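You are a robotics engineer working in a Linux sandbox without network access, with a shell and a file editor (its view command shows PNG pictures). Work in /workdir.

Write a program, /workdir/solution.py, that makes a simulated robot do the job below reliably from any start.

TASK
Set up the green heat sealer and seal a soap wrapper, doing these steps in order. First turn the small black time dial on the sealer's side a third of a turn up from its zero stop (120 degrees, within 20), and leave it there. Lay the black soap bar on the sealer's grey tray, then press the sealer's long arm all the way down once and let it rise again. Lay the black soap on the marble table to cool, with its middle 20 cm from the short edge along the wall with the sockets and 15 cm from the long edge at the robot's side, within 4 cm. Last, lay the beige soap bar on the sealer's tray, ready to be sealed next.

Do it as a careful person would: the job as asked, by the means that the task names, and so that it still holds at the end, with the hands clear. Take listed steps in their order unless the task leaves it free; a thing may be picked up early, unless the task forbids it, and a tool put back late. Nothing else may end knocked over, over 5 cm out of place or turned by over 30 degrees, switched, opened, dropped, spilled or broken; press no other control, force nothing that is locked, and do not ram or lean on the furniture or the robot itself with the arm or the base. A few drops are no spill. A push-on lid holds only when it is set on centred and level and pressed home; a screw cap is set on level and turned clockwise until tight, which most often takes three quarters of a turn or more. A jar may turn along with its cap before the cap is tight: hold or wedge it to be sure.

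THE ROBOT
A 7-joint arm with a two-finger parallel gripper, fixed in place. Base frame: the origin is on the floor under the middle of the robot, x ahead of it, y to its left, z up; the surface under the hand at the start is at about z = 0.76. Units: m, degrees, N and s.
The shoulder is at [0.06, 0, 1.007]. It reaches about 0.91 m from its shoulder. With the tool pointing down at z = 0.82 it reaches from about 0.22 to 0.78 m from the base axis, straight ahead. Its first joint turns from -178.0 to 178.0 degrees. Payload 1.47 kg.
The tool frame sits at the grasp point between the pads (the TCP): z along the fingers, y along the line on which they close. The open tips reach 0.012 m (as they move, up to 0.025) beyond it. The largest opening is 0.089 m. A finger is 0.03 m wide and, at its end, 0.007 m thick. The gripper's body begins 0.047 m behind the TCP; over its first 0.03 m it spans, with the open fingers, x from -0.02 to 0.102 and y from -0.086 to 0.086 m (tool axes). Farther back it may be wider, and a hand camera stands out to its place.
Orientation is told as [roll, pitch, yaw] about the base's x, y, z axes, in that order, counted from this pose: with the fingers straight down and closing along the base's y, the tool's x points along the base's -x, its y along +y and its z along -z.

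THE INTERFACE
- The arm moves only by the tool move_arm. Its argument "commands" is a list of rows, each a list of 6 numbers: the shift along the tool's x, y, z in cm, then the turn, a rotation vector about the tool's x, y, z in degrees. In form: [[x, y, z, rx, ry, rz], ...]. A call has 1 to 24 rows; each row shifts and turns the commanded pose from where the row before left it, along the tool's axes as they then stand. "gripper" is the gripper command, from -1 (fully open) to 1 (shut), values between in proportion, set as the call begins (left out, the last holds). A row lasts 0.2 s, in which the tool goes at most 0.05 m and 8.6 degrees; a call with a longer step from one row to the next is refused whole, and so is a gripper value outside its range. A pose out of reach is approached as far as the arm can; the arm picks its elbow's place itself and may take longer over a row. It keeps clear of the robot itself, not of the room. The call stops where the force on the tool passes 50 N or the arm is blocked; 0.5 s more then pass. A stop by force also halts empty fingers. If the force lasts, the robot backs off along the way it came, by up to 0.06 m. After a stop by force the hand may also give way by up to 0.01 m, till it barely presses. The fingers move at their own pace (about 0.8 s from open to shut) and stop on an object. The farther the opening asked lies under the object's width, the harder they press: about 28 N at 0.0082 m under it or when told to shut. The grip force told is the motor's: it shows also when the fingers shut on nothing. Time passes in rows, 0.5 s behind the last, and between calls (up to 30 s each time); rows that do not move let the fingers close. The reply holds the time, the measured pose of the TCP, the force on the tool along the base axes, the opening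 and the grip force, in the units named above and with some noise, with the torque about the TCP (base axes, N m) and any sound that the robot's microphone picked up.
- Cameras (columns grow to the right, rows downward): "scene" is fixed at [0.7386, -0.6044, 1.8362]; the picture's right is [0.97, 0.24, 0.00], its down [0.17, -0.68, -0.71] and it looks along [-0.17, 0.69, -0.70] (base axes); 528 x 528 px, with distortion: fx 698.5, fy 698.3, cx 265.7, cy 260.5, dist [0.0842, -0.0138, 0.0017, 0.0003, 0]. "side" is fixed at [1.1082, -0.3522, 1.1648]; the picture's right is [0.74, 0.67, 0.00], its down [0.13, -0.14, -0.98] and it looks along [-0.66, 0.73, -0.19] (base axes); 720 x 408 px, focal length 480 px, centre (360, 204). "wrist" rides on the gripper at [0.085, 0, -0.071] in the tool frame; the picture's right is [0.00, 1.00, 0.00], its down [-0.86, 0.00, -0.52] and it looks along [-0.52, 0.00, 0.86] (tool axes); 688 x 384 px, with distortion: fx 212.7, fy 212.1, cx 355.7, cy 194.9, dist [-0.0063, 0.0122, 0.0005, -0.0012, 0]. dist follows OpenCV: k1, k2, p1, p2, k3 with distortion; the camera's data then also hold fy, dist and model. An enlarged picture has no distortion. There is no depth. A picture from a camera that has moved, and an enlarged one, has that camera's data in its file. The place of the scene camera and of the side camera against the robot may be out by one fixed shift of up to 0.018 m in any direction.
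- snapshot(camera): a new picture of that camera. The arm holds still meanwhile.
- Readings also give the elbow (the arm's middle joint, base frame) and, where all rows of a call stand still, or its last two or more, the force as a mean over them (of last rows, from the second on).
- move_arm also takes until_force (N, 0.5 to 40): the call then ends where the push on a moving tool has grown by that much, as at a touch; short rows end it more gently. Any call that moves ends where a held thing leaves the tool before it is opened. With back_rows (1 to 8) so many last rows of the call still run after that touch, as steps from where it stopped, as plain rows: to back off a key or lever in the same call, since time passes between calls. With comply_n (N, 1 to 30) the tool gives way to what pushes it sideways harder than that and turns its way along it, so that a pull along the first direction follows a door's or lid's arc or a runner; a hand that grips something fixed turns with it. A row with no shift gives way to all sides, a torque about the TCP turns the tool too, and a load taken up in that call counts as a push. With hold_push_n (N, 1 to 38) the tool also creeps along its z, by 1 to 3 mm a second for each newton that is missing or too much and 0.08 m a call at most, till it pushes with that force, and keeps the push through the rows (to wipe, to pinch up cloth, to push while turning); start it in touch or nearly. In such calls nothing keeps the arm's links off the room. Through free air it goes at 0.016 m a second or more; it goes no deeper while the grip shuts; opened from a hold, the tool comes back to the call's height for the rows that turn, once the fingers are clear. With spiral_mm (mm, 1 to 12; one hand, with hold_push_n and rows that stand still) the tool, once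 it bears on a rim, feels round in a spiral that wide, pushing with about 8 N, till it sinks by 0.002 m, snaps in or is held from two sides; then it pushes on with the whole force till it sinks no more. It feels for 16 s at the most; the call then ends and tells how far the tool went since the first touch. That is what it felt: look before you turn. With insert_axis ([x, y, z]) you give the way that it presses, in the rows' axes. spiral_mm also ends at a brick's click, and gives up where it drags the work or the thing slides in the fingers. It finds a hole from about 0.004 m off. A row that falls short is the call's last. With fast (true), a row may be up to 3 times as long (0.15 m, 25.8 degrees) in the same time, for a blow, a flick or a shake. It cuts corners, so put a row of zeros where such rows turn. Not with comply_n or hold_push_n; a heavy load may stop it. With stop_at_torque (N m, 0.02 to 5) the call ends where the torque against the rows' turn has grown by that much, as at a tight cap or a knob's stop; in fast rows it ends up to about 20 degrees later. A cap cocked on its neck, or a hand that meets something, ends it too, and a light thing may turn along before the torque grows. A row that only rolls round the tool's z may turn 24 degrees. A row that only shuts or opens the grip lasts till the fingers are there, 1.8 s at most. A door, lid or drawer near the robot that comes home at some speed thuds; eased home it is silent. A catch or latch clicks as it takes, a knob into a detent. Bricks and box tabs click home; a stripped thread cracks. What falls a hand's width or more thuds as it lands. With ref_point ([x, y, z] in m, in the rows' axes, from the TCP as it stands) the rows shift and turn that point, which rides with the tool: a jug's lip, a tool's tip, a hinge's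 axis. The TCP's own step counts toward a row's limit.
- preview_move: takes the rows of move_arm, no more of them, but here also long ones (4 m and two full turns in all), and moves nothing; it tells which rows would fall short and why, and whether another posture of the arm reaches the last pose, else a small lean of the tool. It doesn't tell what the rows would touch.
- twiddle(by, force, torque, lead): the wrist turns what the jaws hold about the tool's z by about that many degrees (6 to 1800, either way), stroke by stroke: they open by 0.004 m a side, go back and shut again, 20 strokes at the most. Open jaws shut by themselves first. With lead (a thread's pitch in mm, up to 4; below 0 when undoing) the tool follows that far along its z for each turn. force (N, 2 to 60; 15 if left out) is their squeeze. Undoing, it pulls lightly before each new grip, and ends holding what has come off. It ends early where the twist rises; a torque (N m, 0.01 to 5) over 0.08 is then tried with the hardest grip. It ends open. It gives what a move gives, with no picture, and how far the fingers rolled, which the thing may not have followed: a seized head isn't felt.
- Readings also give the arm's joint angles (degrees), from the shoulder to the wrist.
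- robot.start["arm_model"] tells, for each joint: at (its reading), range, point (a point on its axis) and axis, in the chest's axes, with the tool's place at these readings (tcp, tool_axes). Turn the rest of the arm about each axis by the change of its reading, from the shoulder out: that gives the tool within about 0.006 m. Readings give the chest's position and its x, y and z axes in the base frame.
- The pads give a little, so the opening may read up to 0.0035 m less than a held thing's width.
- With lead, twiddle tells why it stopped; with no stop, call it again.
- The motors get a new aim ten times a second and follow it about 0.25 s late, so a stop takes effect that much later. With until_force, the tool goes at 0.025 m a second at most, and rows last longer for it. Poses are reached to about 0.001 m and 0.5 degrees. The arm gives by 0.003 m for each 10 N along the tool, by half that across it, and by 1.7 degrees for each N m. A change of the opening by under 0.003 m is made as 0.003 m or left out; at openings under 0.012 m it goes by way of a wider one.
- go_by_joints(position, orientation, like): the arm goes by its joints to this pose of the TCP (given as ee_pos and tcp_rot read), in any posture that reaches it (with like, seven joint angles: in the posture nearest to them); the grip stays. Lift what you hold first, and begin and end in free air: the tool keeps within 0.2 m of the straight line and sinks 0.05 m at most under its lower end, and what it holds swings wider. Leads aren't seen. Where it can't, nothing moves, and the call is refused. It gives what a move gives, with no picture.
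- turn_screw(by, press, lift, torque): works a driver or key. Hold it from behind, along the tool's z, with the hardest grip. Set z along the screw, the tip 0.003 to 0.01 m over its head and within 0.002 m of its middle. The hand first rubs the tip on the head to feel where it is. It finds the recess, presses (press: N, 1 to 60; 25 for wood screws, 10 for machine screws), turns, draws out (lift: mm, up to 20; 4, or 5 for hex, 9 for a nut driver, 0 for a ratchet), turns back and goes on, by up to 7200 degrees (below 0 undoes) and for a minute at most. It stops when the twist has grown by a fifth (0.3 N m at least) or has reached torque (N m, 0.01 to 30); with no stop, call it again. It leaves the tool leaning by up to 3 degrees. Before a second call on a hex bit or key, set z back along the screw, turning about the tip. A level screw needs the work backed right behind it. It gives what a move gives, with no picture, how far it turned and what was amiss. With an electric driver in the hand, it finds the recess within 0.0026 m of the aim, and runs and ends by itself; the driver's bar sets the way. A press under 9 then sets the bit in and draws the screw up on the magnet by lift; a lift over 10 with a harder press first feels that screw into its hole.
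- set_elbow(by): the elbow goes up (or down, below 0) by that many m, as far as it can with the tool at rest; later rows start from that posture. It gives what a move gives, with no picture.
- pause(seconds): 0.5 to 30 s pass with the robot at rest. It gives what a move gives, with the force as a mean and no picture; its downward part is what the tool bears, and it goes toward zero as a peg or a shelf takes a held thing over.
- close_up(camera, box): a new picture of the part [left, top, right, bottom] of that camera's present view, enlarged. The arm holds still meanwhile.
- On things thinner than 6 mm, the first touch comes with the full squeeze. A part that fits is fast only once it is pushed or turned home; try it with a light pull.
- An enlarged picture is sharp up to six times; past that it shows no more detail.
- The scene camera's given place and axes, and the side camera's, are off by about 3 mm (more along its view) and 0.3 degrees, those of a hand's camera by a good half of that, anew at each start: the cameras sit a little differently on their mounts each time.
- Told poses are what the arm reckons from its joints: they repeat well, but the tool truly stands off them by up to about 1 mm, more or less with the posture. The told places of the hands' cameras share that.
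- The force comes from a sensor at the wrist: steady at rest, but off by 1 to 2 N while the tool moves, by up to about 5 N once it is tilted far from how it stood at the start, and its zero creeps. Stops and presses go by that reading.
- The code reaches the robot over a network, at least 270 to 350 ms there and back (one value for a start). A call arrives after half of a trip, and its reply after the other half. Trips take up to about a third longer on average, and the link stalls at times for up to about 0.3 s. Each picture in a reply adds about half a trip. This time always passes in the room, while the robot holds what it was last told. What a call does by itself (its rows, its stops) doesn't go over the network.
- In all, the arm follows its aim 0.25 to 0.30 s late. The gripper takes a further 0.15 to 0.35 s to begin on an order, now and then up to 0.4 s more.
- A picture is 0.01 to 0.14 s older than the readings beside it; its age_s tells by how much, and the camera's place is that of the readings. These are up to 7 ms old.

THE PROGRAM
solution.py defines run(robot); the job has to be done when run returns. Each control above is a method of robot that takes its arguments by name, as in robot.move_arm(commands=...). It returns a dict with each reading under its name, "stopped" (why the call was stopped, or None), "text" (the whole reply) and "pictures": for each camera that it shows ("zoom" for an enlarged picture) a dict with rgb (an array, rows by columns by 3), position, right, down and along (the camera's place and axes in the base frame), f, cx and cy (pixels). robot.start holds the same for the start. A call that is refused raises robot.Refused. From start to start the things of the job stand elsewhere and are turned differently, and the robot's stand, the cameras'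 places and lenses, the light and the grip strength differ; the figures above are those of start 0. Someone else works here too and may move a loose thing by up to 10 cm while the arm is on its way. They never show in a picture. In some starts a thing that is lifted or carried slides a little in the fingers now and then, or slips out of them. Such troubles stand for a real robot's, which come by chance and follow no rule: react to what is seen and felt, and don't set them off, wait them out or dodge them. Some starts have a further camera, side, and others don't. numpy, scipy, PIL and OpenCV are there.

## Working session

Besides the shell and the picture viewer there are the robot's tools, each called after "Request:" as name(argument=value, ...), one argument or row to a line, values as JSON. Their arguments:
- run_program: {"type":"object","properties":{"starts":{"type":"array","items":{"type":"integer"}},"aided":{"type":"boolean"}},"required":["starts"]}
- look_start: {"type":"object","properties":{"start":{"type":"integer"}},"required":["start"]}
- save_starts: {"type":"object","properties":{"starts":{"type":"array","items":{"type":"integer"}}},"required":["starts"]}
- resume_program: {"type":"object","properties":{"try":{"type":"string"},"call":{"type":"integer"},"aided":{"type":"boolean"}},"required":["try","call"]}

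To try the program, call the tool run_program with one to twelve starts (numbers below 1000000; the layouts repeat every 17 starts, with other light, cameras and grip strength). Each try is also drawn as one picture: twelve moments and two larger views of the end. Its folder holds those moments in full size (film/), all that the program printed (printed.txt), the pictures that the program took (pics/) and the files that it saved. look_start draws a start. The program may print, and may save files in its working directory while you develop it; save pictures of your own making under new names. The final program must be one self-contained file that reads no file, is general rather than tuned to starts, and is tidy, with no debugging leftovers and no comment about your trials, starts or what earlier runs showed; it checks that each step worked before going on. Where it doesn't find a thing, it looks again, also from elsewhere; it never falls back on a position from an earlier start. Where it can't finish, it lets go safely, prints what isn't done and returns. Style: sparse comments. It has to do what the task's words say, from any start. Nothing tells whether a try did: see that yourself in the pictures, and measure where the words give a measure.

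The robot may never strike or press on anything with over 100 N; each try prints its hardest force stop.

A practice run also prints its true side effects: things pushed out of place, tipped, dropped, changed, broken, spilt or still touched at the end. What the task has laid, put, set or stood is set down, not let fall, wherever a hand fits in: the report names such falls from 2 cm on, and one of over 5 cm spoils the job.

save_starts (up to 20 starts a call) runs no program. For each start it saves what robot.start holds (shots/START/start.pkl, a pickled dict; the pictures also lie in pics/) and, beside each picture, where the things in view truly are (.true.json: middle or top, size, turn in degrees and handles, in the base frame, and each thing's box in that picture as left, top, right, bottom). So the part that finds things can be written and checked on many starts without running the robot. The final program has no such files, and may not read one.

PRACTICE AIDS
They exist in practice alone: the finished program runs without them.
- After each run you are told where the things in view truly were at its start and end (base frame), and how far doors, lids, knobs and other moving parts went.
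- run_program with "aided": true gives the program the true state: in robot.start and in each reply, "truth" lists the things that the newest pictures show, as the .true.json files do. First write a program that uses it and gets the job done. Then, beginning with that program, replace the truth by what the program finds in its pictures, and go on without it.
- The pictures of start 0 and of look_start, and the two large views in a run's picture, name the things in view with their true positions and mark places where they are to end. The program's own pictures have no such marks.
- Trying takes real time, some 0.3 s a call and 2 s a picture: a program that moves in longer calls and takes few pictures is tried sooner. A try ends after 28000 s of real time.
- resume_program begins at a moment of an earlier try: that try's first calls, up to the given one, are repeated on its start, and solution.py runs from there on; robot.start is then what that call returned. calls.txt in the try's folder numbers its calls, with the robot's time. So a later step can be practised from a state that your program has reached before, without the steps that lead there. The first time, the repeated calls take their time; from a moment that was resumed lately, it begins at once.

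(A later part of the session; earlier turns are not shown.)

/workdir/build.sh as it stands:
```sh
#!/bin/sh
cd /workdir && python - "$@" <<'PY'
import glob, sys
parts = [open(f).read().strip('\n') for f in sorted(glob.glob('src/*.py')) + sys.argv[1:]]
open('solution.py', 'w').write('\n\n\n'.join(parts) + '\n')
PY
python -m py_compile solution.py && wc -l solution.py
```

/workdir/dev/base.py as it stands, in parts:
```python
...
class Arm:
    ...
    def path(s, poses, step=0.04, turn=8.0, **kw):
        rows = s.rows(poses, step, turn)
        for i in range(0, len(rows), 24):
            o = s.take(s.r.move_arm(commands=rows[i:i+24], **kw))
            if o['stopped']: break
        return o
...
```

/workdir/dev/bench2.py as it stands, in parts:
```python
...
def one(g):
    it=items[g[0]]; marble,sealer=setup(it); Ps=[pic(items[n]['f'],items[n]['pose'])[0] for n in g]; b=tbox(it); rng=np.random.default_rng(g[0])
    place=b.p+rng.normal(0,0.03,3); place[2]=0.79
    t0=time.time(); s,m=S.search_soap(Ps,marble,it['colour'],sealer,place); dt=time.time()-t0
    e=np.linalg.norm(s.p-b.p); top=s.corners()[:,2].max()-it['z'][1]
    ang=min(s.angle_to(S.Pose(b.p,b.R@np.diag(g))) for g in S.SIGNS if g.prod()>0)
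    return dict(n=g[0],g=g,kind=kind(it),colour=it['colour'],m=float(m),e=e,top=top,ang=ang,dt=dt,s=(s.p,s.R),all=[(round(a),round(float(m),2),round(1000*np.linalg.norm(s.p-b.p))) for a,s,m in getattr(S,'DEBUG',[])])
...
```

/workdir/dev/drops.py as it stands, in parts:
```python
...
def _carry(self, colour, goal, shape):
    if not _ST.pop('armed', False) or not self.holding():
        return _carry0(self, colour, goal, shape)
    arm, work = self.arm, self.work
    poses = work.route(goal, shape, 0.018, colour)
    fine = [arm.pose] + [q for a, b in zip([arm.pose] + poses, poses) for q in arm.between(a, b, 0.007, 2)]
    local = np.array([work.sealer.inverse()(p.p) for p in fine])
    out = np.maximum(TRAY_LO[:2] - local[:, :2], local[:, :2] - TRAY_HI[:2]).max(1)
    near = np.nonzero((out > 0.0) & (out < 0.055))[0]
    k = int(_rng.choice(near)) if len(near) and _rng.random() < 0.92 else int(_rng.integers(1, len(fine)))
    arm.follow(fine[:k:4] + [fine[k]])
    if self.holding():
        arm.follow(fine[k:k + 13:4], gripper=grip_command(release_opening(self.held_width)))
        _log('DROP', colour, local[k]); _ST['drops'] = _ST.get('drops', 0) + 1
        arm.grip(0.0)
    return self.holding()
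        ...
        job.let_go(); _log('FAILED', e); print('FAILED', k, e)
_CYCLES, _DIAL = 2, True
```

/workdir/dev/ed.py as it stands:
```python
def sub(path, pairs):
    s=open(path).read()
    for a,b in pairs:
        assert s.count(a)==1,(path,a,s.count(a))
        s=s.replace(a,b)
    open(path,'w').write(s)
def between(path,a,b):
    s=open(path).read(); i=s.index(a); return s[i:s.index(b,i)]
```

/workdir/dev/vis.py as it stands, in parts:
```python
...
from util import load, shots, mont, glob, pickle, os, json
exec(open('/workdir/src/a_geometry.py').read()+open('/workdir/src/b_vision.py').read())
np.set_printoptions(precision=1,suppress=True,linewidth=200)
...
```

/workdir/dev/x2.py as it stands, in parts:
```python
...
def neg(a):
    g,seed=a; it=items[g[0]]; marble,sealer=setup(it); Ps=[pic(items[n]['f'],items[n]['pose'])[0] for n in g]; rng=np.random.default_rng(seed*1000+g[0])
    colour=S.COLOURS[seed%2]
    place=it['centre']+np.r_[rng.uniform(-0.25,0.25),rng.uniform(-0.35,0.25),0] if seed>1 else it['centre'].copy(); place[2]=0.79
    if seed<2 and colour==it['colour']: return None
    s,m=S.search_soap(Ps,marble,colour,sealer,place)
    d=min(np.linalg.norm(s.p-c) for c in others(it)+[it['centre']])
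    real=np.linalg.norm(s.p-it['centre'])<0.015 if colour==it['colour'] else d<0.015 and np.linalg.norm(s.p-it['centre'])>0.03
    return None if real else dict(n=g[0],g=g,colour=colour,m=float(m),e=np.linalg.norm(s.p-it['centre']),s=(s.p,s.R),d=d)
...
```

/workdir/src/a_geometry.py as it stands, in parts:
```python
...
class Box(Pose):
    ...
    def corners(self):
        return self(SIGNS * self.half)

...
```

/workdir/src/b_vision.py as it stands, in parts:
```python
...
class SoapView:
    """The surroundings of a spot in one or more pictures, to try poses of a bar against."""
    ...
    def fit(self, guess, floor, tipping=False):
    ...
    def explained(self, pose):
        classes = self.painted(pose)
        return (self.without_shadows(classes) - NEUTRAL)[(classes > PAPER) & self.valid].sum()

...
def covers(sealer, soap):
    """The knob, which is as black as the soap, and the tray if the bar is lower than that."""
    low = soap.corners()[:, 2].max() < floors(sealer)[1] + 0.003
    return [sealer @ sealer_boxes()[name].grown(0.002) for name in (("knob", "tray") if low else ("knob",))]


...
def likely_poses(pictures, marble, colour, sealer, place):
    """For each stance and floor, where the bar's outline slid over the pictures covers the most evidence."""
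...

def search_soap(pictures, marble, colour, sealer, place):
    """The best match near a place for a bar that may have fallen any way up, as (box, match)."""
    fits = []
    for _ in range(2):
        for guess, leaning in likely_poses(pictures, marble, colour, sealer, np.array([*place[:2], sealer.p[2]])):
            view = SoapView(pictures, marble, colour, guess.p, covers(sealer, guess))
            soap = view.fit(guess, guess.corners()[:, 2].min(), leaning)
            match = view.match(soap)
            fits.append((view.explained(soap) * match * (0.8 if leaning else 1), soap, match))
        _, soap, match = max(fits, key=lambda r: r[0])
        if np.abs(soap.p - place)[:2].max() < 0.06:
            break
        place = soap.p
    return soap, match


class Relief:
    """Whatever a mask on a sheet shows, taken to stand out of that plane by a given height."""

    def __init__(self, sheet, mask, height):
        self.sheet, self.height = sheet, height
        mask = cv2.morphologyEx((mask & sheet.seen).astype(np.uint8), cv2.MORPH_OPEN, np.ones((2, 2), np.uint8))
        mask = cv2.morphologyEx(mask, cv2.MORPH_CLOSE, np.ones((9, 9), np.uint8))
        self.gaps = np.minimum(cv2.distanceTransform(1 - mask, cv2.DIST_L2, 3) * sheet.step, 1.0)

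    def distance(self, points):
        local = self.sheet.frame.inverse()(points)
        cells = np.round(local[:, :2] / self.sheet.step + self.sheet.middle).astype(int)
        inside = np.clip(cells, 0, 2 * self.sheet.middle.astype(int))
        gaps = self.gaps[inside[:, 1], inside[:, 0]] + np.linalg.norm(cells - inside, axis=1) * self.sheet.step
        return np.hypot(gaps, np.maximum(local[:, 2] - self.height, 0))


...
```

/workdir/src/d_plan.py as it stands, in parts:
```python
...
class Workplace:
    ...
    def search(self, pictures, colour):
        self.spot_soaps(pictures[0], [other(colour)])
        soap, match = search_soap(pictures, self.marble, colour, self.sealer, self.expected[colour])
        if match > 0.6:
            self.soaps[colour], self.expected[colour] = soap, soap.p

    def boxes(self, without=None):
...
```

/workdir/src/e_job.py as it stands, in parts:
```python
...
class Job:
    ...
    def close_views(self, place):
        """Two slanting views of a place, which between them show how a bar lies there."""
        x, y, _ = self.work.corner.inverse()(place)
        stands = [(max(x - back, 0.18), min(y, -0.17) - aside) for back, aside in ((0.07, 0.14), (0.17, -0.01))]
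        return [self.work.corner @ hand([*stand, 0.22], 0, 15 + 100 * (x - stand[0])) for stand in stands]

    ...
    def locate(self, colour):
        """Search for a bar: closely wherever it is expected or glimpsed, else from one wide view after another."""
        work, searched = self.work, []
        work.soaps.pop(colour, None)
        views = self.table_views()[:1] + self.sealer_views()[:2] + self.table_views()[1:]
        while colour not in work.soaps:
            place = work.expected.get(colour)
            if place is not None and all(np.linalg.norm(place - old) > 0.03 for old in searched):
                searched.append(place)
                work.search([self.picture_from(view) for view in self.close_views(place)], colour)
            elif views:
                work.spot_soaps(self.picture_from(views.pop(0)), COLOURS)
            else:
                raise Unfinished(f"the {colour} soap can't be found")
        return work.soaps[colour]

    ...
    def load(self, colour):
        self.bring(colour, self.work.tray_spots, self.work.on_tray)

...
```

View /workdir/dev/m1.png

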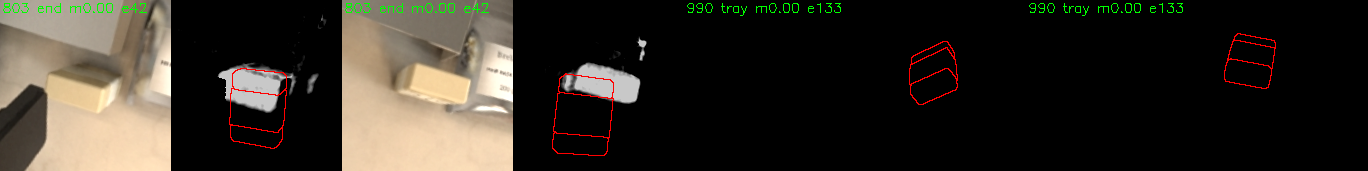

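```bash
cd /workdir && python - <<'E'
import sys; sys.path.insert(0,'dev')
from ed import *
V,P,J='src/b_vision.py','src/d_plan.py','src/e_job.py'
sub(V,[(between(V,'def search_soap','class Relief'),'''def search_soap(pictures, marble, colour, sealer, place):
    """The best match near a place for a bar that may have fallen any way up, as (box or None, match)."""
    best = (30.0, None, 0.0)
    for _ in range(2):
        for guess, leaning in likely_poses(pictures, marble, colour, sealer, np.array([*place[:2], sealer.p[2]])):
            view = SoapView(pictures, marble, colour, guess.p, covers(sealer, guess))
            soap = view.fit(guess, guess.corners()[:, 2].min(), leaning)
            match = view.match(soap)
            merit = view.explained(soap) * (match + 0.1) * (0.8 if leaning else 1)
            best = max(best, (merit, soap, match), key=lambda r: r[0])
        if best[1] is None or np.abs(best[1].p - place)[:2].max() < 0.06:
            break
        place = best[1].p
    return best[1:]


''')])
sub(P,[('''        if match > 0.6:
            self.soaps[colour], self.expected[colour] = soap, soap.p
''','''        if soap:
            self.expected[colour] = soap.p
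        if match > 0.6:
            self.soaps[colour] = soap
''')])
sub(J,[('''            place = work.expected.get(colour)
            if place is not None and all(np.linalg.norm(place - old) > 0.03 for old in searched):
''','''            place = work.expected.get(colour)
            new = place is not None and all(np.linalg.norm(place - old) > 0.03 for old in searched)
            if new and len(searched) < 8 and all(map(self.arm.reaches, self.close_views(place))):
''')])
E
sed -i 's/^    e=np.linalg.norm(s.p-b.p); top=/    s=s or b.shifted(1.0); e=np.linalg.norm(s.p-b.p); top=/' dev/bench2.py; sed -i 's/^    d=min(np.linalg.norm(s.p-c)/    if s is None: return None\n&/' dev/x2.py
./build.sh dev/hooks.py dev/drops.py; python dev/bench2.py
python - <<'E'
import json,glob
for t in json.load(open(sorted(glob.glob('/workdir/shots/0/pics/*scene*.true.json'))[0])): print({k:t[k] for k in t if k in('name','centre','size','top','foot_top_z')})
E
```

```text
1538 solution.py
('beige', 'edge') n 12 right 12 match [0.64 0.71 0.74] err [3. 5.]
('beige', 'end') n 1 right 1 match [0. 0. 0.] err [1. 1.]
('beige', 'flat') n 23 right 23 match [0.8  0.81 0.83] err [3. 5.]
('beige', 'flip') n 13 right 13 match [0.75 0.75 0.76] err [3. 5.]
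('beige', 'lean') n 1 right 1 match [0.85 0.85 0.85] err [4. 4.]
('beige', 'tray') n 5 right 4 match [0.   0.74 0.8 ] err [   4. 1732.]
('black', 'edge') n 14 right 14 match [0.73 0.76 0.77] err [2. 4.]
('black', 'end') n 2 right 2 match [0.81 0.82 0.82] err [1. 2.]
('black', 'flat') n 16 right 16 match [0.74 0.84 0.86] err [3. 5.]
('black', 'flip') n 31 right 31 match [0.66 0.76 0.79] err [3. 5.]
('black', 'lean') n 3 right 3 match [0.76 0.77 0.77] err [3. 5.]
('black', 'tray') n 8 right 8 match [0.75 0.77 0.79] err [2. 3.]
time [1.64  3.499]
990 beige tray []
803 beige end []
{}
{}
```

View /workdir/start0/pics/000_scene.png

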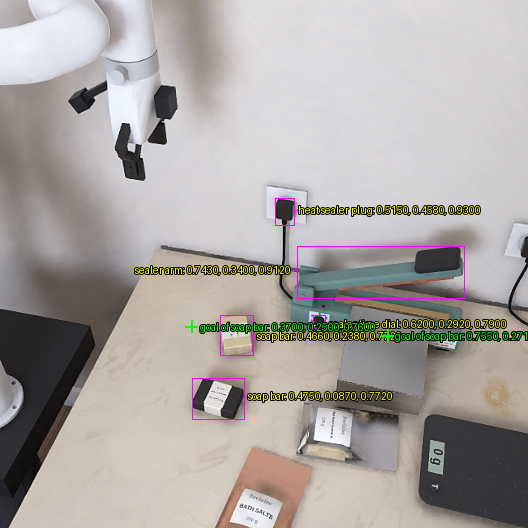

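```bash
cd /workdir && sed -i 's/_CYCLES, _DIAL = 2, True/_CYCLES, _DIAL = 2, False/; s/_rng.random() < 0.92/_rng.random() < 0.8/' dev/drops.py && ./build.sh dev/hooks.py dev/drops.py
```

```text
1538 solution.py
```

Request:
run_program(
  starts=[2,3,6,12,19,21,23,27,29,31],
  aided=true,
)

```text
start 2: the program ran to its end; ended at 343 s after 179 calls; force stops 0; side effects: none; picture: runs/029_start2/film.png
truly, at the start (base frame, m): sealer time dial middle [0.62, 0.292, 0.79], turned to 0.0 degrees (shut 0.0, open 240.0); soap bar middle [0.317, -0.046, 0.772], turned -158.0 degrees; sealer tray top [0.755, 0.271, 0.818], turned 0.0 degrees; sealer arm middle [0.743, 0.34, 0.912], turned to 22.0 degrees (shut 22.0, open 0.0); marble table top [0.8, -0.515, 0.76], turned -90.0 degrees; soap bar middle [0.426, 0.38, 0.772], turned -138.0 degrees
truly, at the end (base frame, m): 
truly, parts that move: sealer time dial turns from 0 (shut) to 240 (open) degrees: 0 at the start, 0 to 0 on the way, -0 at the end; sealer arm turns from 22 (shut) to 0 (open) degrees: 22 at the start, 22 to 22 on the way, 22 at the end; parcel scale tare button slides from 0 (shut) to 2 (open) mm: -0 at the start, -0 to -0 on the way, -0 at the end

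start 3: the program ran to its end; ended at 308 s after 157 calls; force stops 0; side effects: soap bar was dropped, not set down; soap bar was let fall 5 cm into its place; picture: runs/029_start3/film.png
truly, at the start (base frame, m): sealer time dial middle [0.62, 0.293, 0.79], turned to 0.0 degrees (shut 0.0, open 240.0); soap bar middle [0.387, -0.116, 0.772], turned 103.0 degrees; sealer tray top [0.755, 0.271, 0.818], turned 0.0 degrees; sealer arm middle [0.743, 0.34, 0.912], turned to 22.0 degrees (shut 22.0, open 0.0); soap bar middle [0.468, 0.353, 0.772], turned 113.0 degrees; zip pouch middle [0.6, -0.08, 0.776], turned -8.0 degrees
truly, at the end (base frame, m): sealer time dial middle [0.62, 0.293, 0.79], turned to 0.0 degrees (shut 0.0, open 240.0); soap bar middle [0.628, 0.122, 0.783], turned 39.0 degrees; sealer tray top [0.755, 0.271, 0.818], turned 0.0 degrees; sealer arm middle [0.743, 0.34, 0.912], turned to 22.0 degrees (shut 22.0, open 0.0); soap bar middle [0.468, 0.353, 0.772], turned 113.0 degrees; zip pouch middle [0.715, 0.075, 0.767]; heat sealer plug middle [0.515, 0.458, 0.93], turned 0.0 degrees; heat sealer cord middle [0.523, 0.422, 0.804]; zip pouch middle [0.6, -0.08, 0.776], turned -8.0 degrees; heat sealer middle [0.725, 0.262, 0.81], turned 0.0 degrees
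truly, parts that move: sealer time dial turns from 0 (shut) to 240 (open) degrees: 0 at the start, 0 to 0 on the way, 0 at the end; sealer arm turns from 22 (shut) to 0 (open) degrees: 22 at the start, 22 to 22 on the way, 22 at the end; parcel scale tare button slides from 0 (shut) to 2 (open) mm: -0 at the start, -0 to -0 on the way, -0 at the end
FAILED 0 the black soap doesn't get to its place

start 6: the program ran to its end; ended at 396 s after 190 calls; force stops 0; side effects: soap bar was let fall 3 cm into its place; picture: runs/029_start6/film.png
truly, at the start (base frame, m): sealer time dial middle [0.62, 0.292, 0.79], turned to 0.0 degrees (shut 0.0, open 240.0); soap bar middle [0.388, 0.21, 0.772], turned -88.0 degrees; sealer tray top [0.755, 0.271, 0.818], turned 0.0 degrees; sealer arm middle [0.743, 0.34, 0.912], turned to 22.0 degrees (shut 22.0, open 0.0); marble table top [0.8, -0.515, 0.76], turned -90.0 degrees; soap bar middle [0.488, -0.014, 0.772], turned -85.0 degrees
truly, at the end (base frame, m): sealer time dial middle [0.62, 0.292, 0.79], turned to 0.2 degrees (shut 0.0, open 240.0); soap bar middle [0.454, 0.177, 0.772], turned -110.0 degrees; sealer tray top [0.755, 0.271, 0.818], turned 0.0 degrees; sealer arm middle [0.743, 0.34, 0.912], turned to 22.0 degrees (shut 22.0, open 0.0); soap bar middle [0.366, 0.25, 0.772], turned 150.0 degrees; heat sealer cord middle [0.523, 0.422, 0.804]; heat sealer plug middle [0.515, 0.458, 0.93], turned 0.0 degrees; heat sealer middle [0.725, 0.262, 0.81], turned 0.0 degrees; zip pouch middle [0.715, 0.074, 0.776], turned -86.0 degrees; zip pouch middle [0.6, -0.08, 0.776], turned -8.0 degrees
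truly, parts that move: sealer time dial turns from 0 (shut) to 240 (open) degrees: 0 at the start, 0 to 0.2 on the way, 0.2 at the end; sealer arm turns from 22 (shut) to 0 (open) degrees: 22 at the start, 22 to 22 on the way, 22 at the end; parcel scale tare button slides from 0 (shut) to 2 (open) mm: -0 at the start, -0 to -0 on the way, -0 at the end; printer power key slides from 0 (shut) to 2 (open) mm: -0 at the start, -0 to -0 on the way, -0 at the end; printer lid turns from 0 (shut) to 100 (open) degrees: -0 at the start, -0 to -0 on the way, -0 at the end

start 12: the program ran to its end; ended at 70 s after 35 calls; force stops 0; side effects: soap bar was dropped, not set down; picture: runs/029_start12/film.png
truly, at the start (base frame, m): sealer time dial middle [0.62, 0.242, 0.79], turned to 0.0 degrees (shut 0.0, open 240.0); soap bar middle [0.276, 0.052, 0.772], turned -170.0 degrees; sealer tray top [0.755, 0.221, 0.818], turned 0.0 degrees; sealer arm middle [0.743, 0.29, 0.912], turned to 22.0 degrees (shut 22.0, open 0.0); marble table top [0.8, -0.565, 0.76], turned -90.0 degrees; soap bar middle [0.472, 0.043, 0.772], turned 2.0 degrees; heat sealer plug middle [0.515, 0.408, 0.93], turned 0.0 degrees; heat sealer cord middle [0.523, 0.372, 0.804]
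truly, at the end (base frame, m): sealer time dial middle [0.62, 0.242, 0.79], turned to 0.0 degrees (shut 0.0, open 240.0); soap bar middle [0.276, 0.052, 0.772], turned -170.0 degrees; sealer tray top [0.755, 0.221, 0.818], turned 0.0 degrees; sealer arm middle [0.743, 0.29, 0.912], turned to 22.0 degrees (shut 22.0, open 0.0); soap bar middle [0.711, 0.145, 0.772], turned 14.0 degrees; heat sealer plug middle [0.515, 0.408, 0.93], turned 0.0 degrees; heat sealer cord middle [0.523, 0.372, 0.804]; zip pouch middle [0.715, 0.025, 0.776], turned -86.0 degrees; heat sealer middle [0.725, 0.212, 0.81], turned 0.0 degrees; zip pouch middle [0.6, -0.13, 0.776], turned -8.0 degrees
truly, parts that move: sealer time dial turns from 0 (shut) to 240 (open) degrees: 0 at the start, 0 to 0 on the way, 0 at the end; sealer arm turns from 22 (shut) to 0 (open) degrees: 22 at the start, 22 to 22 on the way, 22 at the end; parcel scale tare button slides from 0 (shut) to 2 (open) mm: -0 at the start, -0 to -0 on the way, -0 at the end; printer power key slides from 0 (shut) to 2 (open) mm: -0 at the start, -0 to -0 on the way, -0 at the end
FAILED 0 the beige soap doesn't get to its place

start 19: the program ran to its end; ended at 403 s after 209 calls; force stops 0; side effects: none; picture: runs/029_start19/film.png
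truly, at the start (base frame, m): sealer time dial middle [0.62, 0.292, 0.79], turned to 0.0 degrees (shut 0.0, open 240.0); soap bar middle [0.317, -0.046, 0.772], turned -158.0 degrees; sealer tray top [0.755, 0.271, 0.818], turned 0.0 degrees; sealer arm middle [0.743, 0.34, 0.912], turned to 22.0 degrees (shut 22.0, open 0.0); marble table top [0.8, -0.515, 0.76], turned -90.0 degrees; soap bar middle [0.426, 0.38, 0.772], turned -138.0 degrees
truly, at the end (base frame, m): sealer time dial middle [0.62, 0.292, 0.79], turned to 0.0 degrees (shut 0.0, open 240.0); soap bar middle [0.317, -0.046, 0.772], turned -158.0 degrees; sealer tray top [0.755, 0.271, 0.818], turned 0.0 degrees; sealer arm middle [0.743, 0.34, 0.912], turned to 22.0 degrees (shut 22.0, open 0.0); soap bar middle [0.369, 0.25, 0.772], turned -59.0 degrees; heat sealer cord middle [0.523, 0.422, 0.804]; heat sealer plug middle [0.515, 0.458, 0.93], turned 0.0 degrees; heat sealer middle [0.725, 0.262, 0.81], turned 0.0 degrees; zip pouch middle [0.715, 0.075, 0.776], turned -86.0 degrees; zip pouch middle [0.6, -0.08, 0.776], turned -8.0 degrees
truly, parts that move: sealer time dial turns from 0 (shut) to 240 (open) degrees: 0 at the start, 0 to 0 on the way, 0 at the end; sealer arm turns from 22 (shut) to 0 (open) degrees: 22 at the start, 22 to 22 on the way, 22 at the end; parcel scale tare button slides from 0 (shut) to 2 (open) mm: -0 at the start, -0 to -0 on the way, -0 at the end; printer power key slides from 0 (shut) to 2 (open) mm: -0 at the start, -0 to -0 on the way, -0 at the end; printer lid turns from 0 (shut) to 100 (open) degrees: -0 at the start, -0 to -0 on the way, -0 at the end

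start 21: the program ran to its end; ended at 463 s after 220 calls; force stops 0; side effects: none; picture: runs/029_start21/film.png
truly, at the start (base frame, m): sealer time dial middle [0.62, 0.292, 0.79], turned to 0.0 degrees (shut 0.0, open 240.0); soap bar middle [0.411, 0.121, 0.772], turned 109.0 degrees; sealer tray top [0.755, 0.271, 0.818], turned 0.0 degrees; sealer arm middle [0.743, 0.34, 0.912], turned to 22.0 degrees (shut 22.0, open 0.0); soap bar middle [0.327, 0.107, 0.772], turned -87.0 degrees
truly, at the end (base frame, m): 
truly, parts that move: sealer time dial turns from 0 (shut) to 240 (open) degrees: 0 at the start, 0 to 0.1 on the way, 0.1 at the end; sealer arm turns from 22 (shut) to 0 (open) degrees: 22 at the start, 22 to 22 on the way, 22 at the end; parcel scale tare button slides from 0 (shut) to 2 (open) mm: -0 at the start, -0 to -0 on the way, -0 at the end

start 23: the program ran to its end; ended at 364 s after 184 calls; force stops 0; side effects: none; picture: runs/029_start23/film.png
truly, at the start (base frame, m): sealer time dial middle [0.62, 0.292, 0.79], turned to 0.0 degrees (shut 0.0, open 240.0); soap bar middle [0.388, 0.21, 0.772], turned -88.0 degrees; sealer tray top [0.755, 0.271, 0.818], turned 0.0 degrees; sealer arm middle [0.743, 0.34, 0.912], turned to 22.0 degrees (shut 22.0, open 0.0); soap bar middle [0.488, -0.014, 0.772], turned -85.0 degrees
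truly, at the end (base frame, m): sealer time dial middle [0.62, 0.292, 0.79], turned to 0.0 degrees (shut 0.0, open 240.0); soap bar middle [0.489, 0.162, 0.772], turned -105.0 degrees; sealer tray top [0.755, 0.271, 0.818], turned 0.0 degrees; sealer arm middle [0.743, 0.34, 0.912], turned to 22.0 degrees (shut 22.0, open 0.0); soap bar middle [0.375, 0.243, 0.772], turned -120.0 degrees; heat sealer cord middle [0.523, 0.422, 0.804]; heat sealer plug middle [0.515, 0.458, 0.93], turned 0.0 degrees; heat sealer middle [0.725, 0.262, 0.81], turned 0.0 degrees; zip pouch middle [0.715, 0.075, 0.776], turned -86.0 degrees; zip pouch middle [0.6, -0.08, 0.776], turned -8.0 degrees
truly, parts that move: sealer time dial turns from 0 (shut) to 240 (open) degrees: 0 at the start, 0 to 0 on the way, 0 at the end; sealer arm turns from 22 (shut) to 0 (open) degrees: 22 at the start, 22 to 22 on the way, 22 at the end; parcel scale tare button slides from 0 (shut) to 2 (open) mm: -0 at the start, -0 to -0 on the way, -0 at the end

start 27: the program ran to its end; ended at 355 s after 184 calls; force stops 0; side effects: none; picture: runs/029_start27/film.png
truly, at the start (base frame, m): sealer time dial middle [0.62, 0.193, 0.79], turned to 0.0 degrees (shut 0.0, open 240.0); soap bar middle [0.414, -0.138, 0.772], turned -117.0 degrees; sealer tray top [0.755, 0.171, 0.818], turned 0.0 degrees; sealer arm middle [0.743, 0.24, 0.912], turned to 22.0 degrees (shut 22.0, open 0.0); marble table top [0.8, -0.615, 0.76], turned -90.0 degrees; soap bar middle [0.316, 0.008, 0.772], turned 122.0 degrees
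truly, at the end (base frame, m): 
truly, parts that move: sealer time dial turns from 0 (shut) to 240 (open) degrees: 0 at the start, 0 to 0 on the way, 0 at the end; sealer arm turns from 22 (shut) to 0 (open) degrees: 22 at the start, 22 to 22 on the way, 22 at the end; parcel scale tare button slides from 0 (shut) to 2 (open) mm: -0 at the start, -0 to -0 on the way, -0 at the end; printer power key slides from 0 (shut) to 2 (open) mm: -0 at the start, -0 to -0 on the way, -0 at the end; printer lid turns from 0 (shut) to 100 (open) degrees: -0 at the start, -0 to -0 on the way, -0 at the end

start 29: the program ran to its end; ended at 387 s after 196 calls; force stops 0; side effects: none; picture: runs/029_start29/film.png
truly, at the start (base frame, m): sealer time dial middle [0.62, 0.242, 0.79], turned to 0.0 degrees (shut 0.0, open 240.0); soap bar middle [0.276, 0.052, 0.772], turned -170.0 degrees; sealer tray top [0.755, 0.221, 0.818], turned 0.0 degrees; sealer arm middle [0.743, 0.29, 0.912], turned to 22.0 degrees (shut 22.0, open 0.0); soap bar middle [0.472, 0.043, 0.772], turned 2.0 degrees
truly, at the end (base frame, m): sealer time dial middle [0.62, 0.242, 0.79], turned to 0.0 degrees (shut 0.0, open 240.0); soap bar middle [0.361, 0.197, 0.772], turned 45.0 degrees; sealer tray top [0.755, 0.221, 0.818], turned 0.0 degrees; sealer arm middle [0.743, 0.29, 0.912], turned to 22.0 degrees (shut 22.0, open 0.0); soap bar middle [0.472, 0.043, 0.772], turned 2.0 degrees; heat sealer cord middle [0.523, 0.372, 0.804]; heat sealer plug middle [0.515, 0.408, 0.93], turned 0.0 degrees; heat sealer middle [0.725, 0.212, 0.81], turned 0.0 degrees; zip pouch middle [0.715, 0.025, 0.776], turned -86.0 degrees; zip pouch middle [0.6, -0.13, 0.776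], turned -8.0 degrees
truly, parts that move: sealer time dial turns from 0 (shut) to 240 (open) degrees: 0 at the start, 0 to 0 on the way, 0 at the end; sealer arm turns from 22 (shut) to 0 (open) degrees: 22 at the start, 22 to 22 on the way, 22 at the end; parcel scale tare button slides from 0 (shut) to 2 (open) mm: -0 at the start, -0 to -0 on the way, -0 at the end; printer power key slides from 0 (shut) to 2 (open) mm: -0 at the start, -0 to -0 on the way, -0 at the end; printer lid turns from 0 (shut) to 100 (open) degrees: -0 at the start, -0 to -0 on the way, -0 at the end

start 31: the program ran to its end; ended at 468 s after 233 calls; force stops 0; side effects: none; picture: runs/029_start31/film.png
truly, at the start (base frame, m): sealer time dial middle [0.62, 0.342, 0.79], turned to 0.0 degrees (shut 0.0, open 240.0); soap bar middle [0.483, 0.036, 0.772], turned -97.0 degrees; sealer tray top [0.755, 0.321, 0.818], turned 0.0 degrees; sealer arm middle [0.743, 0.39, 0.912], turned to 22.0 degrees (shut 22.0, open 0.0); marble table top [0.8, -0.465, 0.76], turned -90.0 degrees; soap bar middle [0.551, 0.135, 0.772], turned -21.0 degrees
truly, at the end (base frame, m): sealer time dial middle [0.62, 0.342, 0.79], turned to 0.1 degrees (shut 0.0, open 240.0); soap bar middle [0.483, 0.036, 0.772], turned -97.0 degrees; sealer tray top [0.755, 0.321, 0.818], turned 0.0 degrees; sealer arm middle [0.743, 0.39, 0.912], turned to 22.0 degrees (shut 22.0, open 0.0); soap bar middle [0.368, 0.293, 0.772], turned -15.0 degrees; heat sealer cord middle [0.523, 0.472, 0.804]; heat sealer plug middle [0.515, 0.508, 0.93], turned 0.0 degrees; heat sealer middle [0.725, 0.312, 0.81], turned 0.0 degrees; zip pouch middle [0.715, 0.124, 0.767]; zip pouch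 middle [0.6, -0.03, 0.776], turned -8.0 degrees
truly, parts that move: sealer time dial turns from 0 (shut) to 240 (open) degrees: 0 at the start, 0 to 0.1 on the way, 0.1 at the end; sealer arm turns from 22 (shut) to 0 (open) degrees: 22 at the start, 22 to 22 on the way, 22 at the end; parcel scale tare button slides from 0 (shut) to 2 (open) mm: -0 at the start, -0 to -0 on the way, -0 at the end; printer lid turns from 0 (shut) to 100 (open) degrees: -0 at the start, -0 to -0 on the way, -0 at the end
```

```bash
cd /workdir && python dev/dbrief.py 029 | cut -c1-700; for s in 3 12; do echo == $s; grep -A400 DROP runs/029_start$s/dev.log | grep -E "DROP|search_soap|plan_|< pick|< lay|left the" | cut -c1-170 | head -24; done
```

```text
029_start2 4 drops 
   D-be loc #22(0.640,0.208,0.772 y-151 t0) away-be NUDGE T[-0.0676-0.0181] loc #33(0.576,0.190,0.772 y-151 t0) pick ok pick ok  
   D-be loc #109(0.663,0.248,0.772 y-114 t180) away-be NUDGE T[-0.0606-0.035] loc #120(0.606,0.214,0.772 y-114 t180) pick ok pick ok 
029_start3 1 drops 
   D-bl loc #22(0.631,0.119,0.784 y41 t30) pick loc pick loc pick pick loc pick loc pick pick loc pick loc pick pick loc pick loc pick loc pick loc FAILED the black soap doesn't get to its place
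029_start6 4 drops 
   D-be loc #22(0.644,0.124,0.786 y-17 t25) away-be NUDGE T[-0.0676-0.0181] loc #33(0.644,0.124,0.786 y-17 t25) away-be NUDGE B[-0.08690.0233] loc #46(0.626,0.157,0.772 y1 t0) pick ok away-bl pick ok  
   D-be loc #159(0.647,0.218,0.772 y-168 t180) away-be NUDGE T[-0.0676-0.0181] loc pick ok #183(0.366,0.250,0.806 y150 t180)
029_start12 1 drops 
   D-be loc #22(0.626,0.122,0.772 y14 t0) away-be NUDGE T[-0.06760.0181] loc #33(0.711,0.145,0.772 y14 t0) away-be NUDGE none FAILED the beige soap doesn't get to its place
029_start19 1 drops 
   D-be loc #22(0.692,0.223,0.830 y-150 t0) pick ok pick ok loc pick ok pick ok loc pick ok pick ok loc away-be NUDGE T[-0.0495-0.0495] loc #142(0.599,0.198,0.787 y-101 t90) away-be NUDGE B[-0.0580.0155] loc #153(0.571,0.203,0.772 y-101 t180) pick ok loc pick ok loc pick ok
029_start21 4 drops 
   D-bl loc #22(0.484,0.150,0.772 y87 t0) pick loc pick ok pick ok  
   D-bl loc #70(0.611,0.229,0.772 y92 t180) away-bl NUDGE T[-0.0181-0.0676] loc #81(0.595,0.166,0.772 y93 t180) pick ok loc pick ok  
   D-bl loc #122(0.646,0.248,0.772 y68 t0) away-bl NUDGE T[-0.0495-0.0495] loc #135(0.598,0.200,0.772 y67 t0) pick ok pick ok  
   D-bl loc #172(0.653,0.256,0.787 y80 t90) away-bl NUDGE T[-0.035-0.0606] loc #183(0.621,0.200,0.787 y80 t90) away-bl NUDGE B[-0.058-0.0155] loc #196(0.589,0.206,0.772 y80 t180) pick ok loc
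029_start23 4 drops 
   D-be loc #35(0.580,0.230,0.772 y-62 t180) pick ok away-bl pick ok  
   D-bl loc #72(0.396,0.205,0.772 y-94 t0) away-bl pick ok pick ok pick ok 
029_start27 2 drops 
   D-be loc #59(0.657,0.107,0.772 y71 t0) away-be NUDGE T[-0.0676-0.0181] loc #70(0.593,0.091,0.772 y73 t0) pick ok pick ok  
   D-be loc #107(0.389,0.143,0.772 y101 t0) pick ok pick ok loc away-be NUDGE T[-0.0606-0.035] loc #153(0.626,0.116,0.772 y113 t180) pick loc pick ok
029_start29 4 drops 
   D-bl loc #22(0.653,0.199,0.772 y110 t0) away-bl NUDGE T[-0.0495-0.0495] loc #33(0.607,0.157,0.772 y118 t0) pick ok pick ok  
   D-bl loc #72(0.660,0.186,0.787 y-87 t90) away-bl NUDGE T[-0.0606-0.035] loc #83(0.606,0.152,0.772 y-87 t180) pick ok loc pick ok  
   D-bl loc #126(0.643,0.183,0.787 y-65 t90) away-bl NUDGE T[-0.0606-0.035] loc #137(0.627,0.173,0.772 y-64 t0) pick ok pick ok 
029_start31 4 drops 
   D-be loc #22(0.639,0.206,0.772 y-1 t0) away-be NUDGE T[-0.06760.0181] loc #33(0.574,0.223,0.772 y-1 t0) pick ok pick ok  
   D-be loc #72(0.644,0.299,0.787 y84 t90) away-be NUDGE T[-0.035-0.0606] loc #83(0.612,0.243,0.787 y84 t90) away-be NUDGE B[-0.060.] loc #94(0.582,0.246,0.772 y84 t180) pick ok pick ok  
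   D-be loc #185(0.617,0.303,0.772 y15 t0) away-be NUDGE T[-0.035-0.0606] loc #196(0.589,0.253,0.772 y15 t0) pick ok loc pick ok
drops, failures [29, 2]
== 3
        DROP black [ 0.01   -0.1826  0.073 ]
      < lay ['black'] False
        < search_soap ['black'] (<[0.6336 0.1186 0.772 ] h41.6 t-0.0 l0.0>, 0.7940)
    < plan_grasp ['black'] <[0.6309 0.1161 0.7894] h41.6 t18.0 l0.0 w0.055 o0.077>
        < search_soap ['black'] (<[0.6359 0.1203 0.772 ] h43.2 t-0.0 l0.0>, 0.7388)
    < plan_grasp ['black'] <[0.6385 0.1228 0.7894] h-136.8 t18.0 l0.0 w0.055 o0.077>
        < search_soap ['black'] (<[0.6353 0.1203 0.772 ] h42.8 t-0.0 l0.0>, 0.7546)
    < plan_grasp ['black'] <[0.6414 0.126  0.7894] h42.8 t18.0 l-0.0 w0.055 o0.077>
    < plan_grasp ['black'] <[0.6168 0.1081 0.7881] h34.3 t10.0 l0.0 w0.055 o0.077>
        < search_soap ['black'] (<[0.6354 0.1205 0.772 ] h42.8 t-0.0 l0.0>, 0.7451)
    < plan_grasp ['black'] <[0.6468 0.1312 0.7894] h-137.2 t18.0 l0.0 w0.055 o0.077>
        < search_soap ['black'] (<[0.6346 0.1211 0.772 ] h42.8 t-0.0 l0.0>, 0.7579)
    < plan_grasp ['black'] <[0.622  0.1094 0.7902] h42.8 t26.0 l0.0 w0.055 o0.077>
    < plan_grasp ['black'] <[0.622  0.1141 0.7894] h-144.0 t18.0 l0.0 w0.055 o0.077>
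        < search_soap ['black'] (<[0.6339 0.1213 0.772 ] h42.3 t-0.0 l0.0>, 0.7520)
    < plan_grasp ['black'] <[0.6312 0.1188 0.7894] h42.3 t18.0 l-0.0 w0.055 o0.077>
        < search_soap ['black'] (<[0.6336 0.1216 0.772 ] h43.1 t-0.0 l0.0>, 0.7584)
    < plan_grasp ['black'] <[0.6354 0.1233 0.7884] h43.1 t-12.0 l0.0 w0.055 o0.077>
    < plan_grasp ['black'] <[0.611  0.1104 0.7881] h31.4 t10.0 l0.0 w0.055 o0.077>
        < search_soap ['black'] (<[0.6334 0.1221 0.772 ] h42.3 t-0.0 l0.0>, 0.7478)
    < plan_grasp ['black'] <[0.6316 0.1204 0.7884] h-137.7 t-12.0 l0.0 w0.055 o0.077>
        < search_soap ['black'] (<[0.6332 0.1219 0.772 ] h42.6 t-0.0 l0.0>, 0.7600)
    < plan_grasp ['black'] <[0.6359 0.1244 0.7894] h-137.4 t18.0 l0.0 w0.055 o0.077>
        < search_soap ['black'] (<[0.6331 0.1226 0.772 ] h42.6 t-0.0 l0.0>, 0.7696)
== 12
        DROP beige [ 0.0103 -0.1292  0.0756]
      < lay ['beige'] False
        < search_soap ['beige'] (<[0.6267 0.1217 0.772 ] h14.1 t-0.0 l0.0>, 0.7998)
    < plan_grasp ['beige'] None
      < plan_grasp ['beige'] None
        < plan_nudge ['beige'] (<[0.632  0.1392 0.8108] h0.0 t12.0 l0.0>, [-0.0676  0.0181  0.    ], False)
          < search_soap ['beige'] (<[0.7069 0.1483 0.7875] h20.0 t-0.0 l90.0>, 0.6025)
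    < plan_grasp ['beige'] None
      < plan_grasp ['beige'] None
        < plan_nudge ['beige'] None
```

```bash
cd /workdir && grep -A22 "plan_nudge.*0.632 " runs/029_start12/dev.log | cut -c1-250; echo; grep -A60 "< search_soap" runs/029_start3/dev.log | head -34 | cut -c1-220; ls runs/029_start12/film runs/029_start12/pics | head -40; cat dev/strip.py
```

```text
        < plan_nudge ['beige'] (<[0.632  0.1392 0.8108] h0.0 t12.0 l0.0>, [-0.0676  0.0181  0.    ], False)
        > travel <[0.632  0.1392 0.9108] h0.0 t12.0 l0.0> 0.0000
          #25 move_ 5 {'gripper': 1.0} t 48.6 [0.6323, 0.1393, 0.9117] F [-0.3, -0.1, 0.4] w 0.0 21.6 q [3, 18, 12, 107, -10, 44, 21]  
        #26 move_ 16 {'until_force': 4} t 53.1 [0.6324, 0.1387, 0.819] F [-0.1, 0.0, 0.0] w 0.0 22.0 q [5, 27, 10, 111, -14, 32, 24]  
        #27 move_ 14 {'until_force': 3} t 56.8 [0.6325, 0.1391, 0.7989] F [0.1, -0.1, -0.2] w 0.0 21.6 q [6, 29, 9, 112, -15, 28, 25]  
        #28 move_ 15 {'until_force': 25} t 60.7 [0.5649, 0.1576, 0.7976] F [0.2, -0.1, -0.2] w 0.0 22.1 q [9, 20, 8, 126, -16, 23, 31]  
        > rise 0.0000
          #29 move_ 1 {'gripper': 1.0} t 61.8 [0.5651, 0.1575, 0.7975] F [0.13, -0.22, -0.2] w 0.0 21.7 q [9, 20, 8, 126, -16, 23, 31]  
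          #30 move_ 3  t 63.2 [0.5646, 0.157, 0.8321] F [0.0, -0.3, -0.4] w 0.0 21.9 q [8, 16, 10, 125, -14, 28, 28]  
          #31 move_ 2  t 64.5 [0.565, 0.1571, 0.8973] F [-0.1, -0.3, -0.2] w 0.0 22.0 q [7, 8, 12, 122, -9, 38, 25]  
        > locate beige
          > travel <[ 0.491  -0.0011  0.98  ] h0.8 t22.0 l0.0>
            #32 move_ 7 {'gripper': -1.0} t 66.7 [0.4898, -0.0006, 0.9798] F [-0.2, -0.2, -0.3] w 0.0888 0.1 q [0, -23, 0, 145, 0, 36, -1]  
          #33 snapshot [('sealer time', 0.0), ('soap bar', [0.276, 0.052, 0.772], -170.0, 0), ('sealer arm', 22.0), ('soap bar', [0.711, 0.145, 0.772], 14.0, 0)]
          > travel <[0.3928 0.1476 0.98  ] h0.8 t31.6 l-0.0>
            #34 move_ 7 {'gripper': -1.0} t 69.5 [0.3926, 0.148, 0.9803] F [0.0, -0.2, -0.4] w 0.0888 0.1 q [8, -44, 23, 161, 2, 33, 26]  
          #35 snapshot [('sealer time', 0.0), ('soap bar', [0.276, 0.052, 0.772], -170.0, 0), ('sealer arm', 22.0), ('soap bar', [0.711, 0.145, 0.772], 14.0, 0)]
          < find_soap ['black'] (<[0.2763 0.0517 0.772 ] h9.0 t-0.0 l0.0>, 0.4816)
          < search_soap ['beige'] (<[0.7069 0.1483 0.7875] h20.0 t-0.0 l90.0>, 0.6025)
        < locate ['beige'] <[0.7069 0.1483 0.7875] h20.0 t-0.0 l90.0>
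      < nudge ['beige'] True
    < clear_away ['beige'] True
    < plan_grasp ['beige'] None

        < search_soap ['black'] (<[0.6336 0.1186 0.772 ] h41.6 t-0.0 l0.0>, 0.7940)
      < locate ['black'] <[0.6336 0.1186 0.772 ] h41.6 t-0.0 l0.0>
    < plan_grasp ['black'] <[0.6309 0.1161 0.7894] h41.6 t18.0 l0.0 w0.055 o0.077>
    > transfer black <[0.6309 0.1161 0.7894] h41.6 t18.0 l0.0 w0.055 o0.077>
      > pick black <[0.6309 0.1161 0.7894] h41.6 t18.0 l0.0 w0.055 o0.077>
        > travel <[0.6309 0.1161 0.8894] h41.6 t18.0 l0.0 w0.055 o0.077> 0.0770
          #25 move_ 7 {'gripper': -0.73} t 50.5 [0.6318, 0.116, 0.8893] F [-0.2, 0.0, -0.2] w 0.0768 0.2 q [45, 22, -39, 112, 37, 41, -58]  
        #26 snapshot [('sealer time', 0.0), ('soap bar', [0.631, 0.119, 0.784], 41.0, 30), ('sealer arm', 22.0), ('soap bar', [0.468, 0.353, 0.772], 113.0, 0)]
        < find_soap ['black'] (<[0.6293 0.1157 0.772 ] h37.1 t-0.0 l0.0>, 0.7418)
        < find_soap ['beige'] (<[0.4698 0.352  0.772 ] h114.0 t-0.0 l0.0>, 0.7834)
        #27 move_ 5  t 53.2 [0.6262, 0.1128, 0.8245] F [-0.1, 0.0, -0.2] w 0.0768 0.0 q [44, 28, -36, 115, 46, 32, -61]  
        #28 snapshot [('sealer time', 0.0), ('soap bar', [0.631, 0.119, 0.784], 41.0, 30), ('sealer arm', 22.0), ('soap bar', [0.468, 0.353, 0.772], 113.0, 0)]
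        < find_soap ['black'] (<[0.6288 0.1141 0.772 ] h35.5 t-0.0 l0.0>, 0.6870)
        < find_soap ['beige'] (None, 0.0000)
        #29 move_ 1  t 55.0 [0.6261, 0.1124, 0.8248] F [-0.2, 0.2, -0.2] w 0.0768 0.1 q [45, 28, -36, 116, 46, 32, -60]  
        #30 move_ 12 {'until_force': 5} t 58.0 [0.6267, 0.1123, 0.8019] F [-0.6, 0.2, 2.8] w 0.0772 0.9 q [42, 30, -33, 116, 50, 29, -63]  stopped in row 11: the force on the tool changed by as much as was asked; the com
      > rise 0.0770
        #31 move_ 1 {'gripper': -0.73} t 59.0 [0.6259, 0.1125, 0.8022] F [-0.41, 0.31, 2.89] w 0.0772 0.7 q [42, 30, -33, 116, 50, 30, -63]  
        #32 move_ 3  t 60.5 [0.6256, 0.1127, 0.836] F [-0.1, -0.1, -0.1] w 0.0768 0.1 q [44, 26, -36, 116, 44, 33, -58]  
        #33 move_ 2  t 61.7 [0.6252, 0.1125, 0.9013] F [0.2, -0.1, 0.2] w 0.0768 0.2 q [48, 19, -42, 114, 34, 39, -50]  
      > locate black
        > travel <[ 0.5607 -0.0269  0.98  ] h0.8 t22.0 l-0.0>
          #34 move_ 7 {'gripper': -1.0} t 64.0 [0.5611, -0.0259, 0.9804] F [-0.4, 0.2, -0.5] w 0.0888 0.1 q [51, -14, -52, 131, -16, 36, 7]  
        #35 snapshot [('sealer time', 0.0), ('soap bar', [0.63, 0.119, 0.784], 41.0, 30), ('sealer arm', 22.0), ('soap bar', [0.468, 0.353, 0.772], 113.0, 0)]
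        > travel <[0.4587 0.1218 0.98  ] h0.8 t32.0 l0.0>
          #36 move_ 7 {'gripper': -1.0} t 66.7 [0.4582, 0.1213, 0.9794] F [-0.2, 0.0, -0.3] w 0.0888 0.1 q [39, -30, -19, 152, -40, 32, 49]  
        #37 snapshot [('sealer time', 0.0), ('soap bar', [0.63, 0.119, 0.784], 41.0, 30), ('sealer arm', 22.0), ('soap bar', [0.468, 0.353, 0.772], 113.0, 0)]
        < find_soap ['beige'] (<[0.4709 0.3502 0.772 ] h112.8 t-0.0 l0.0>, 0.8230)
        < search_soap ['black'] (<[0.6359 0.1203 0.772 ] h43.2 t-0.0 l0.0>, 0.7388)
      < locate ['black'] <[0.6359 0.1203 0.772 ] h43.2 t-0.0 l0.0>
    < plan_grasp ['black'] <[0.6385 0.1228 0.7894] h-136.8 t18.0 l0.0 w0.055 o0.077>
    > transfer black <[0.6385 0.1228 0.7894] h-136.8 t18.0 l0.0 w0.055 o0.077>
      > pick black <[0.6385 0.1228 0.7894] h-136.8 t18.0 l0.0 w0.055 o0.077>
        > travel <[0.6385 0.1228 0.8894] h-136.8 t18.0 l0.0 w0.055 o0.077> 0.0770
runs/029_start12/film:
00_0s.png
01_6s.png
02_14s.png
03_22s.png
04_29s.png
05_35s.png
06_40s.png
07_49s.png
08_57s.png
09_63s.png
10_69s.png
11_70s.png

runs/029_start12/pics:
000_scene.json
000_scene.png
000_side.json
000_side.png
000_wrist.json
000_wrist.png
004_wrist.json
004_wrist.png
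006_wrist.json
006_wrist.png
009_wrist.json
009_wrist.png
011_wrist.json
011_wrist.png
015_wrist.json
015_wrist.png
027_wrist.json
027_wrist.png
030_wrist.json
030_wrist.png
042_wrist.json
042_wrist.png
045_wrist.json
045_wrist.png
import sys,glob,json,os,numpy as np,cv2
def shots(d):
    calls=[l.split() for l in open(d+'/calls.txt')]
    idx=[c for c in calls if c[3] in('snapshot','close_up')]
    fs=sorted(f for f in glob.glob(d+'/pics/*.png') if not os.path.basename(f).startswith('000_'))
    return [(int(c[0]),float(c[1]),f) for c,f in zip(idx,fs)]
rows=[]
for a in sys.argv[1:]:
    d,t0,n=a.split(':'); S=[s for s in shots('/workdir/runs/'+d) if s[1]>=float(t0)][:int(n)]
    for k,t,f in S:
        im=cv2.resize(cv2.imread(f),(344,192),interpolation=cv2.INTER_AREA); cv2.putText(im,'%s #%d %.0fs'%(d.split('start')[-1],k,t),(3,15),0,0.5,(0,0,255),2); rows.append(im)
while len(rows)%4: rows.append(0*rows[0])
cv2.imwrite('/workdir/dev/m1.png',np.vstack([np.hstack(rows[k:k+4]) for k in range(0,len(rows),4)]))
```

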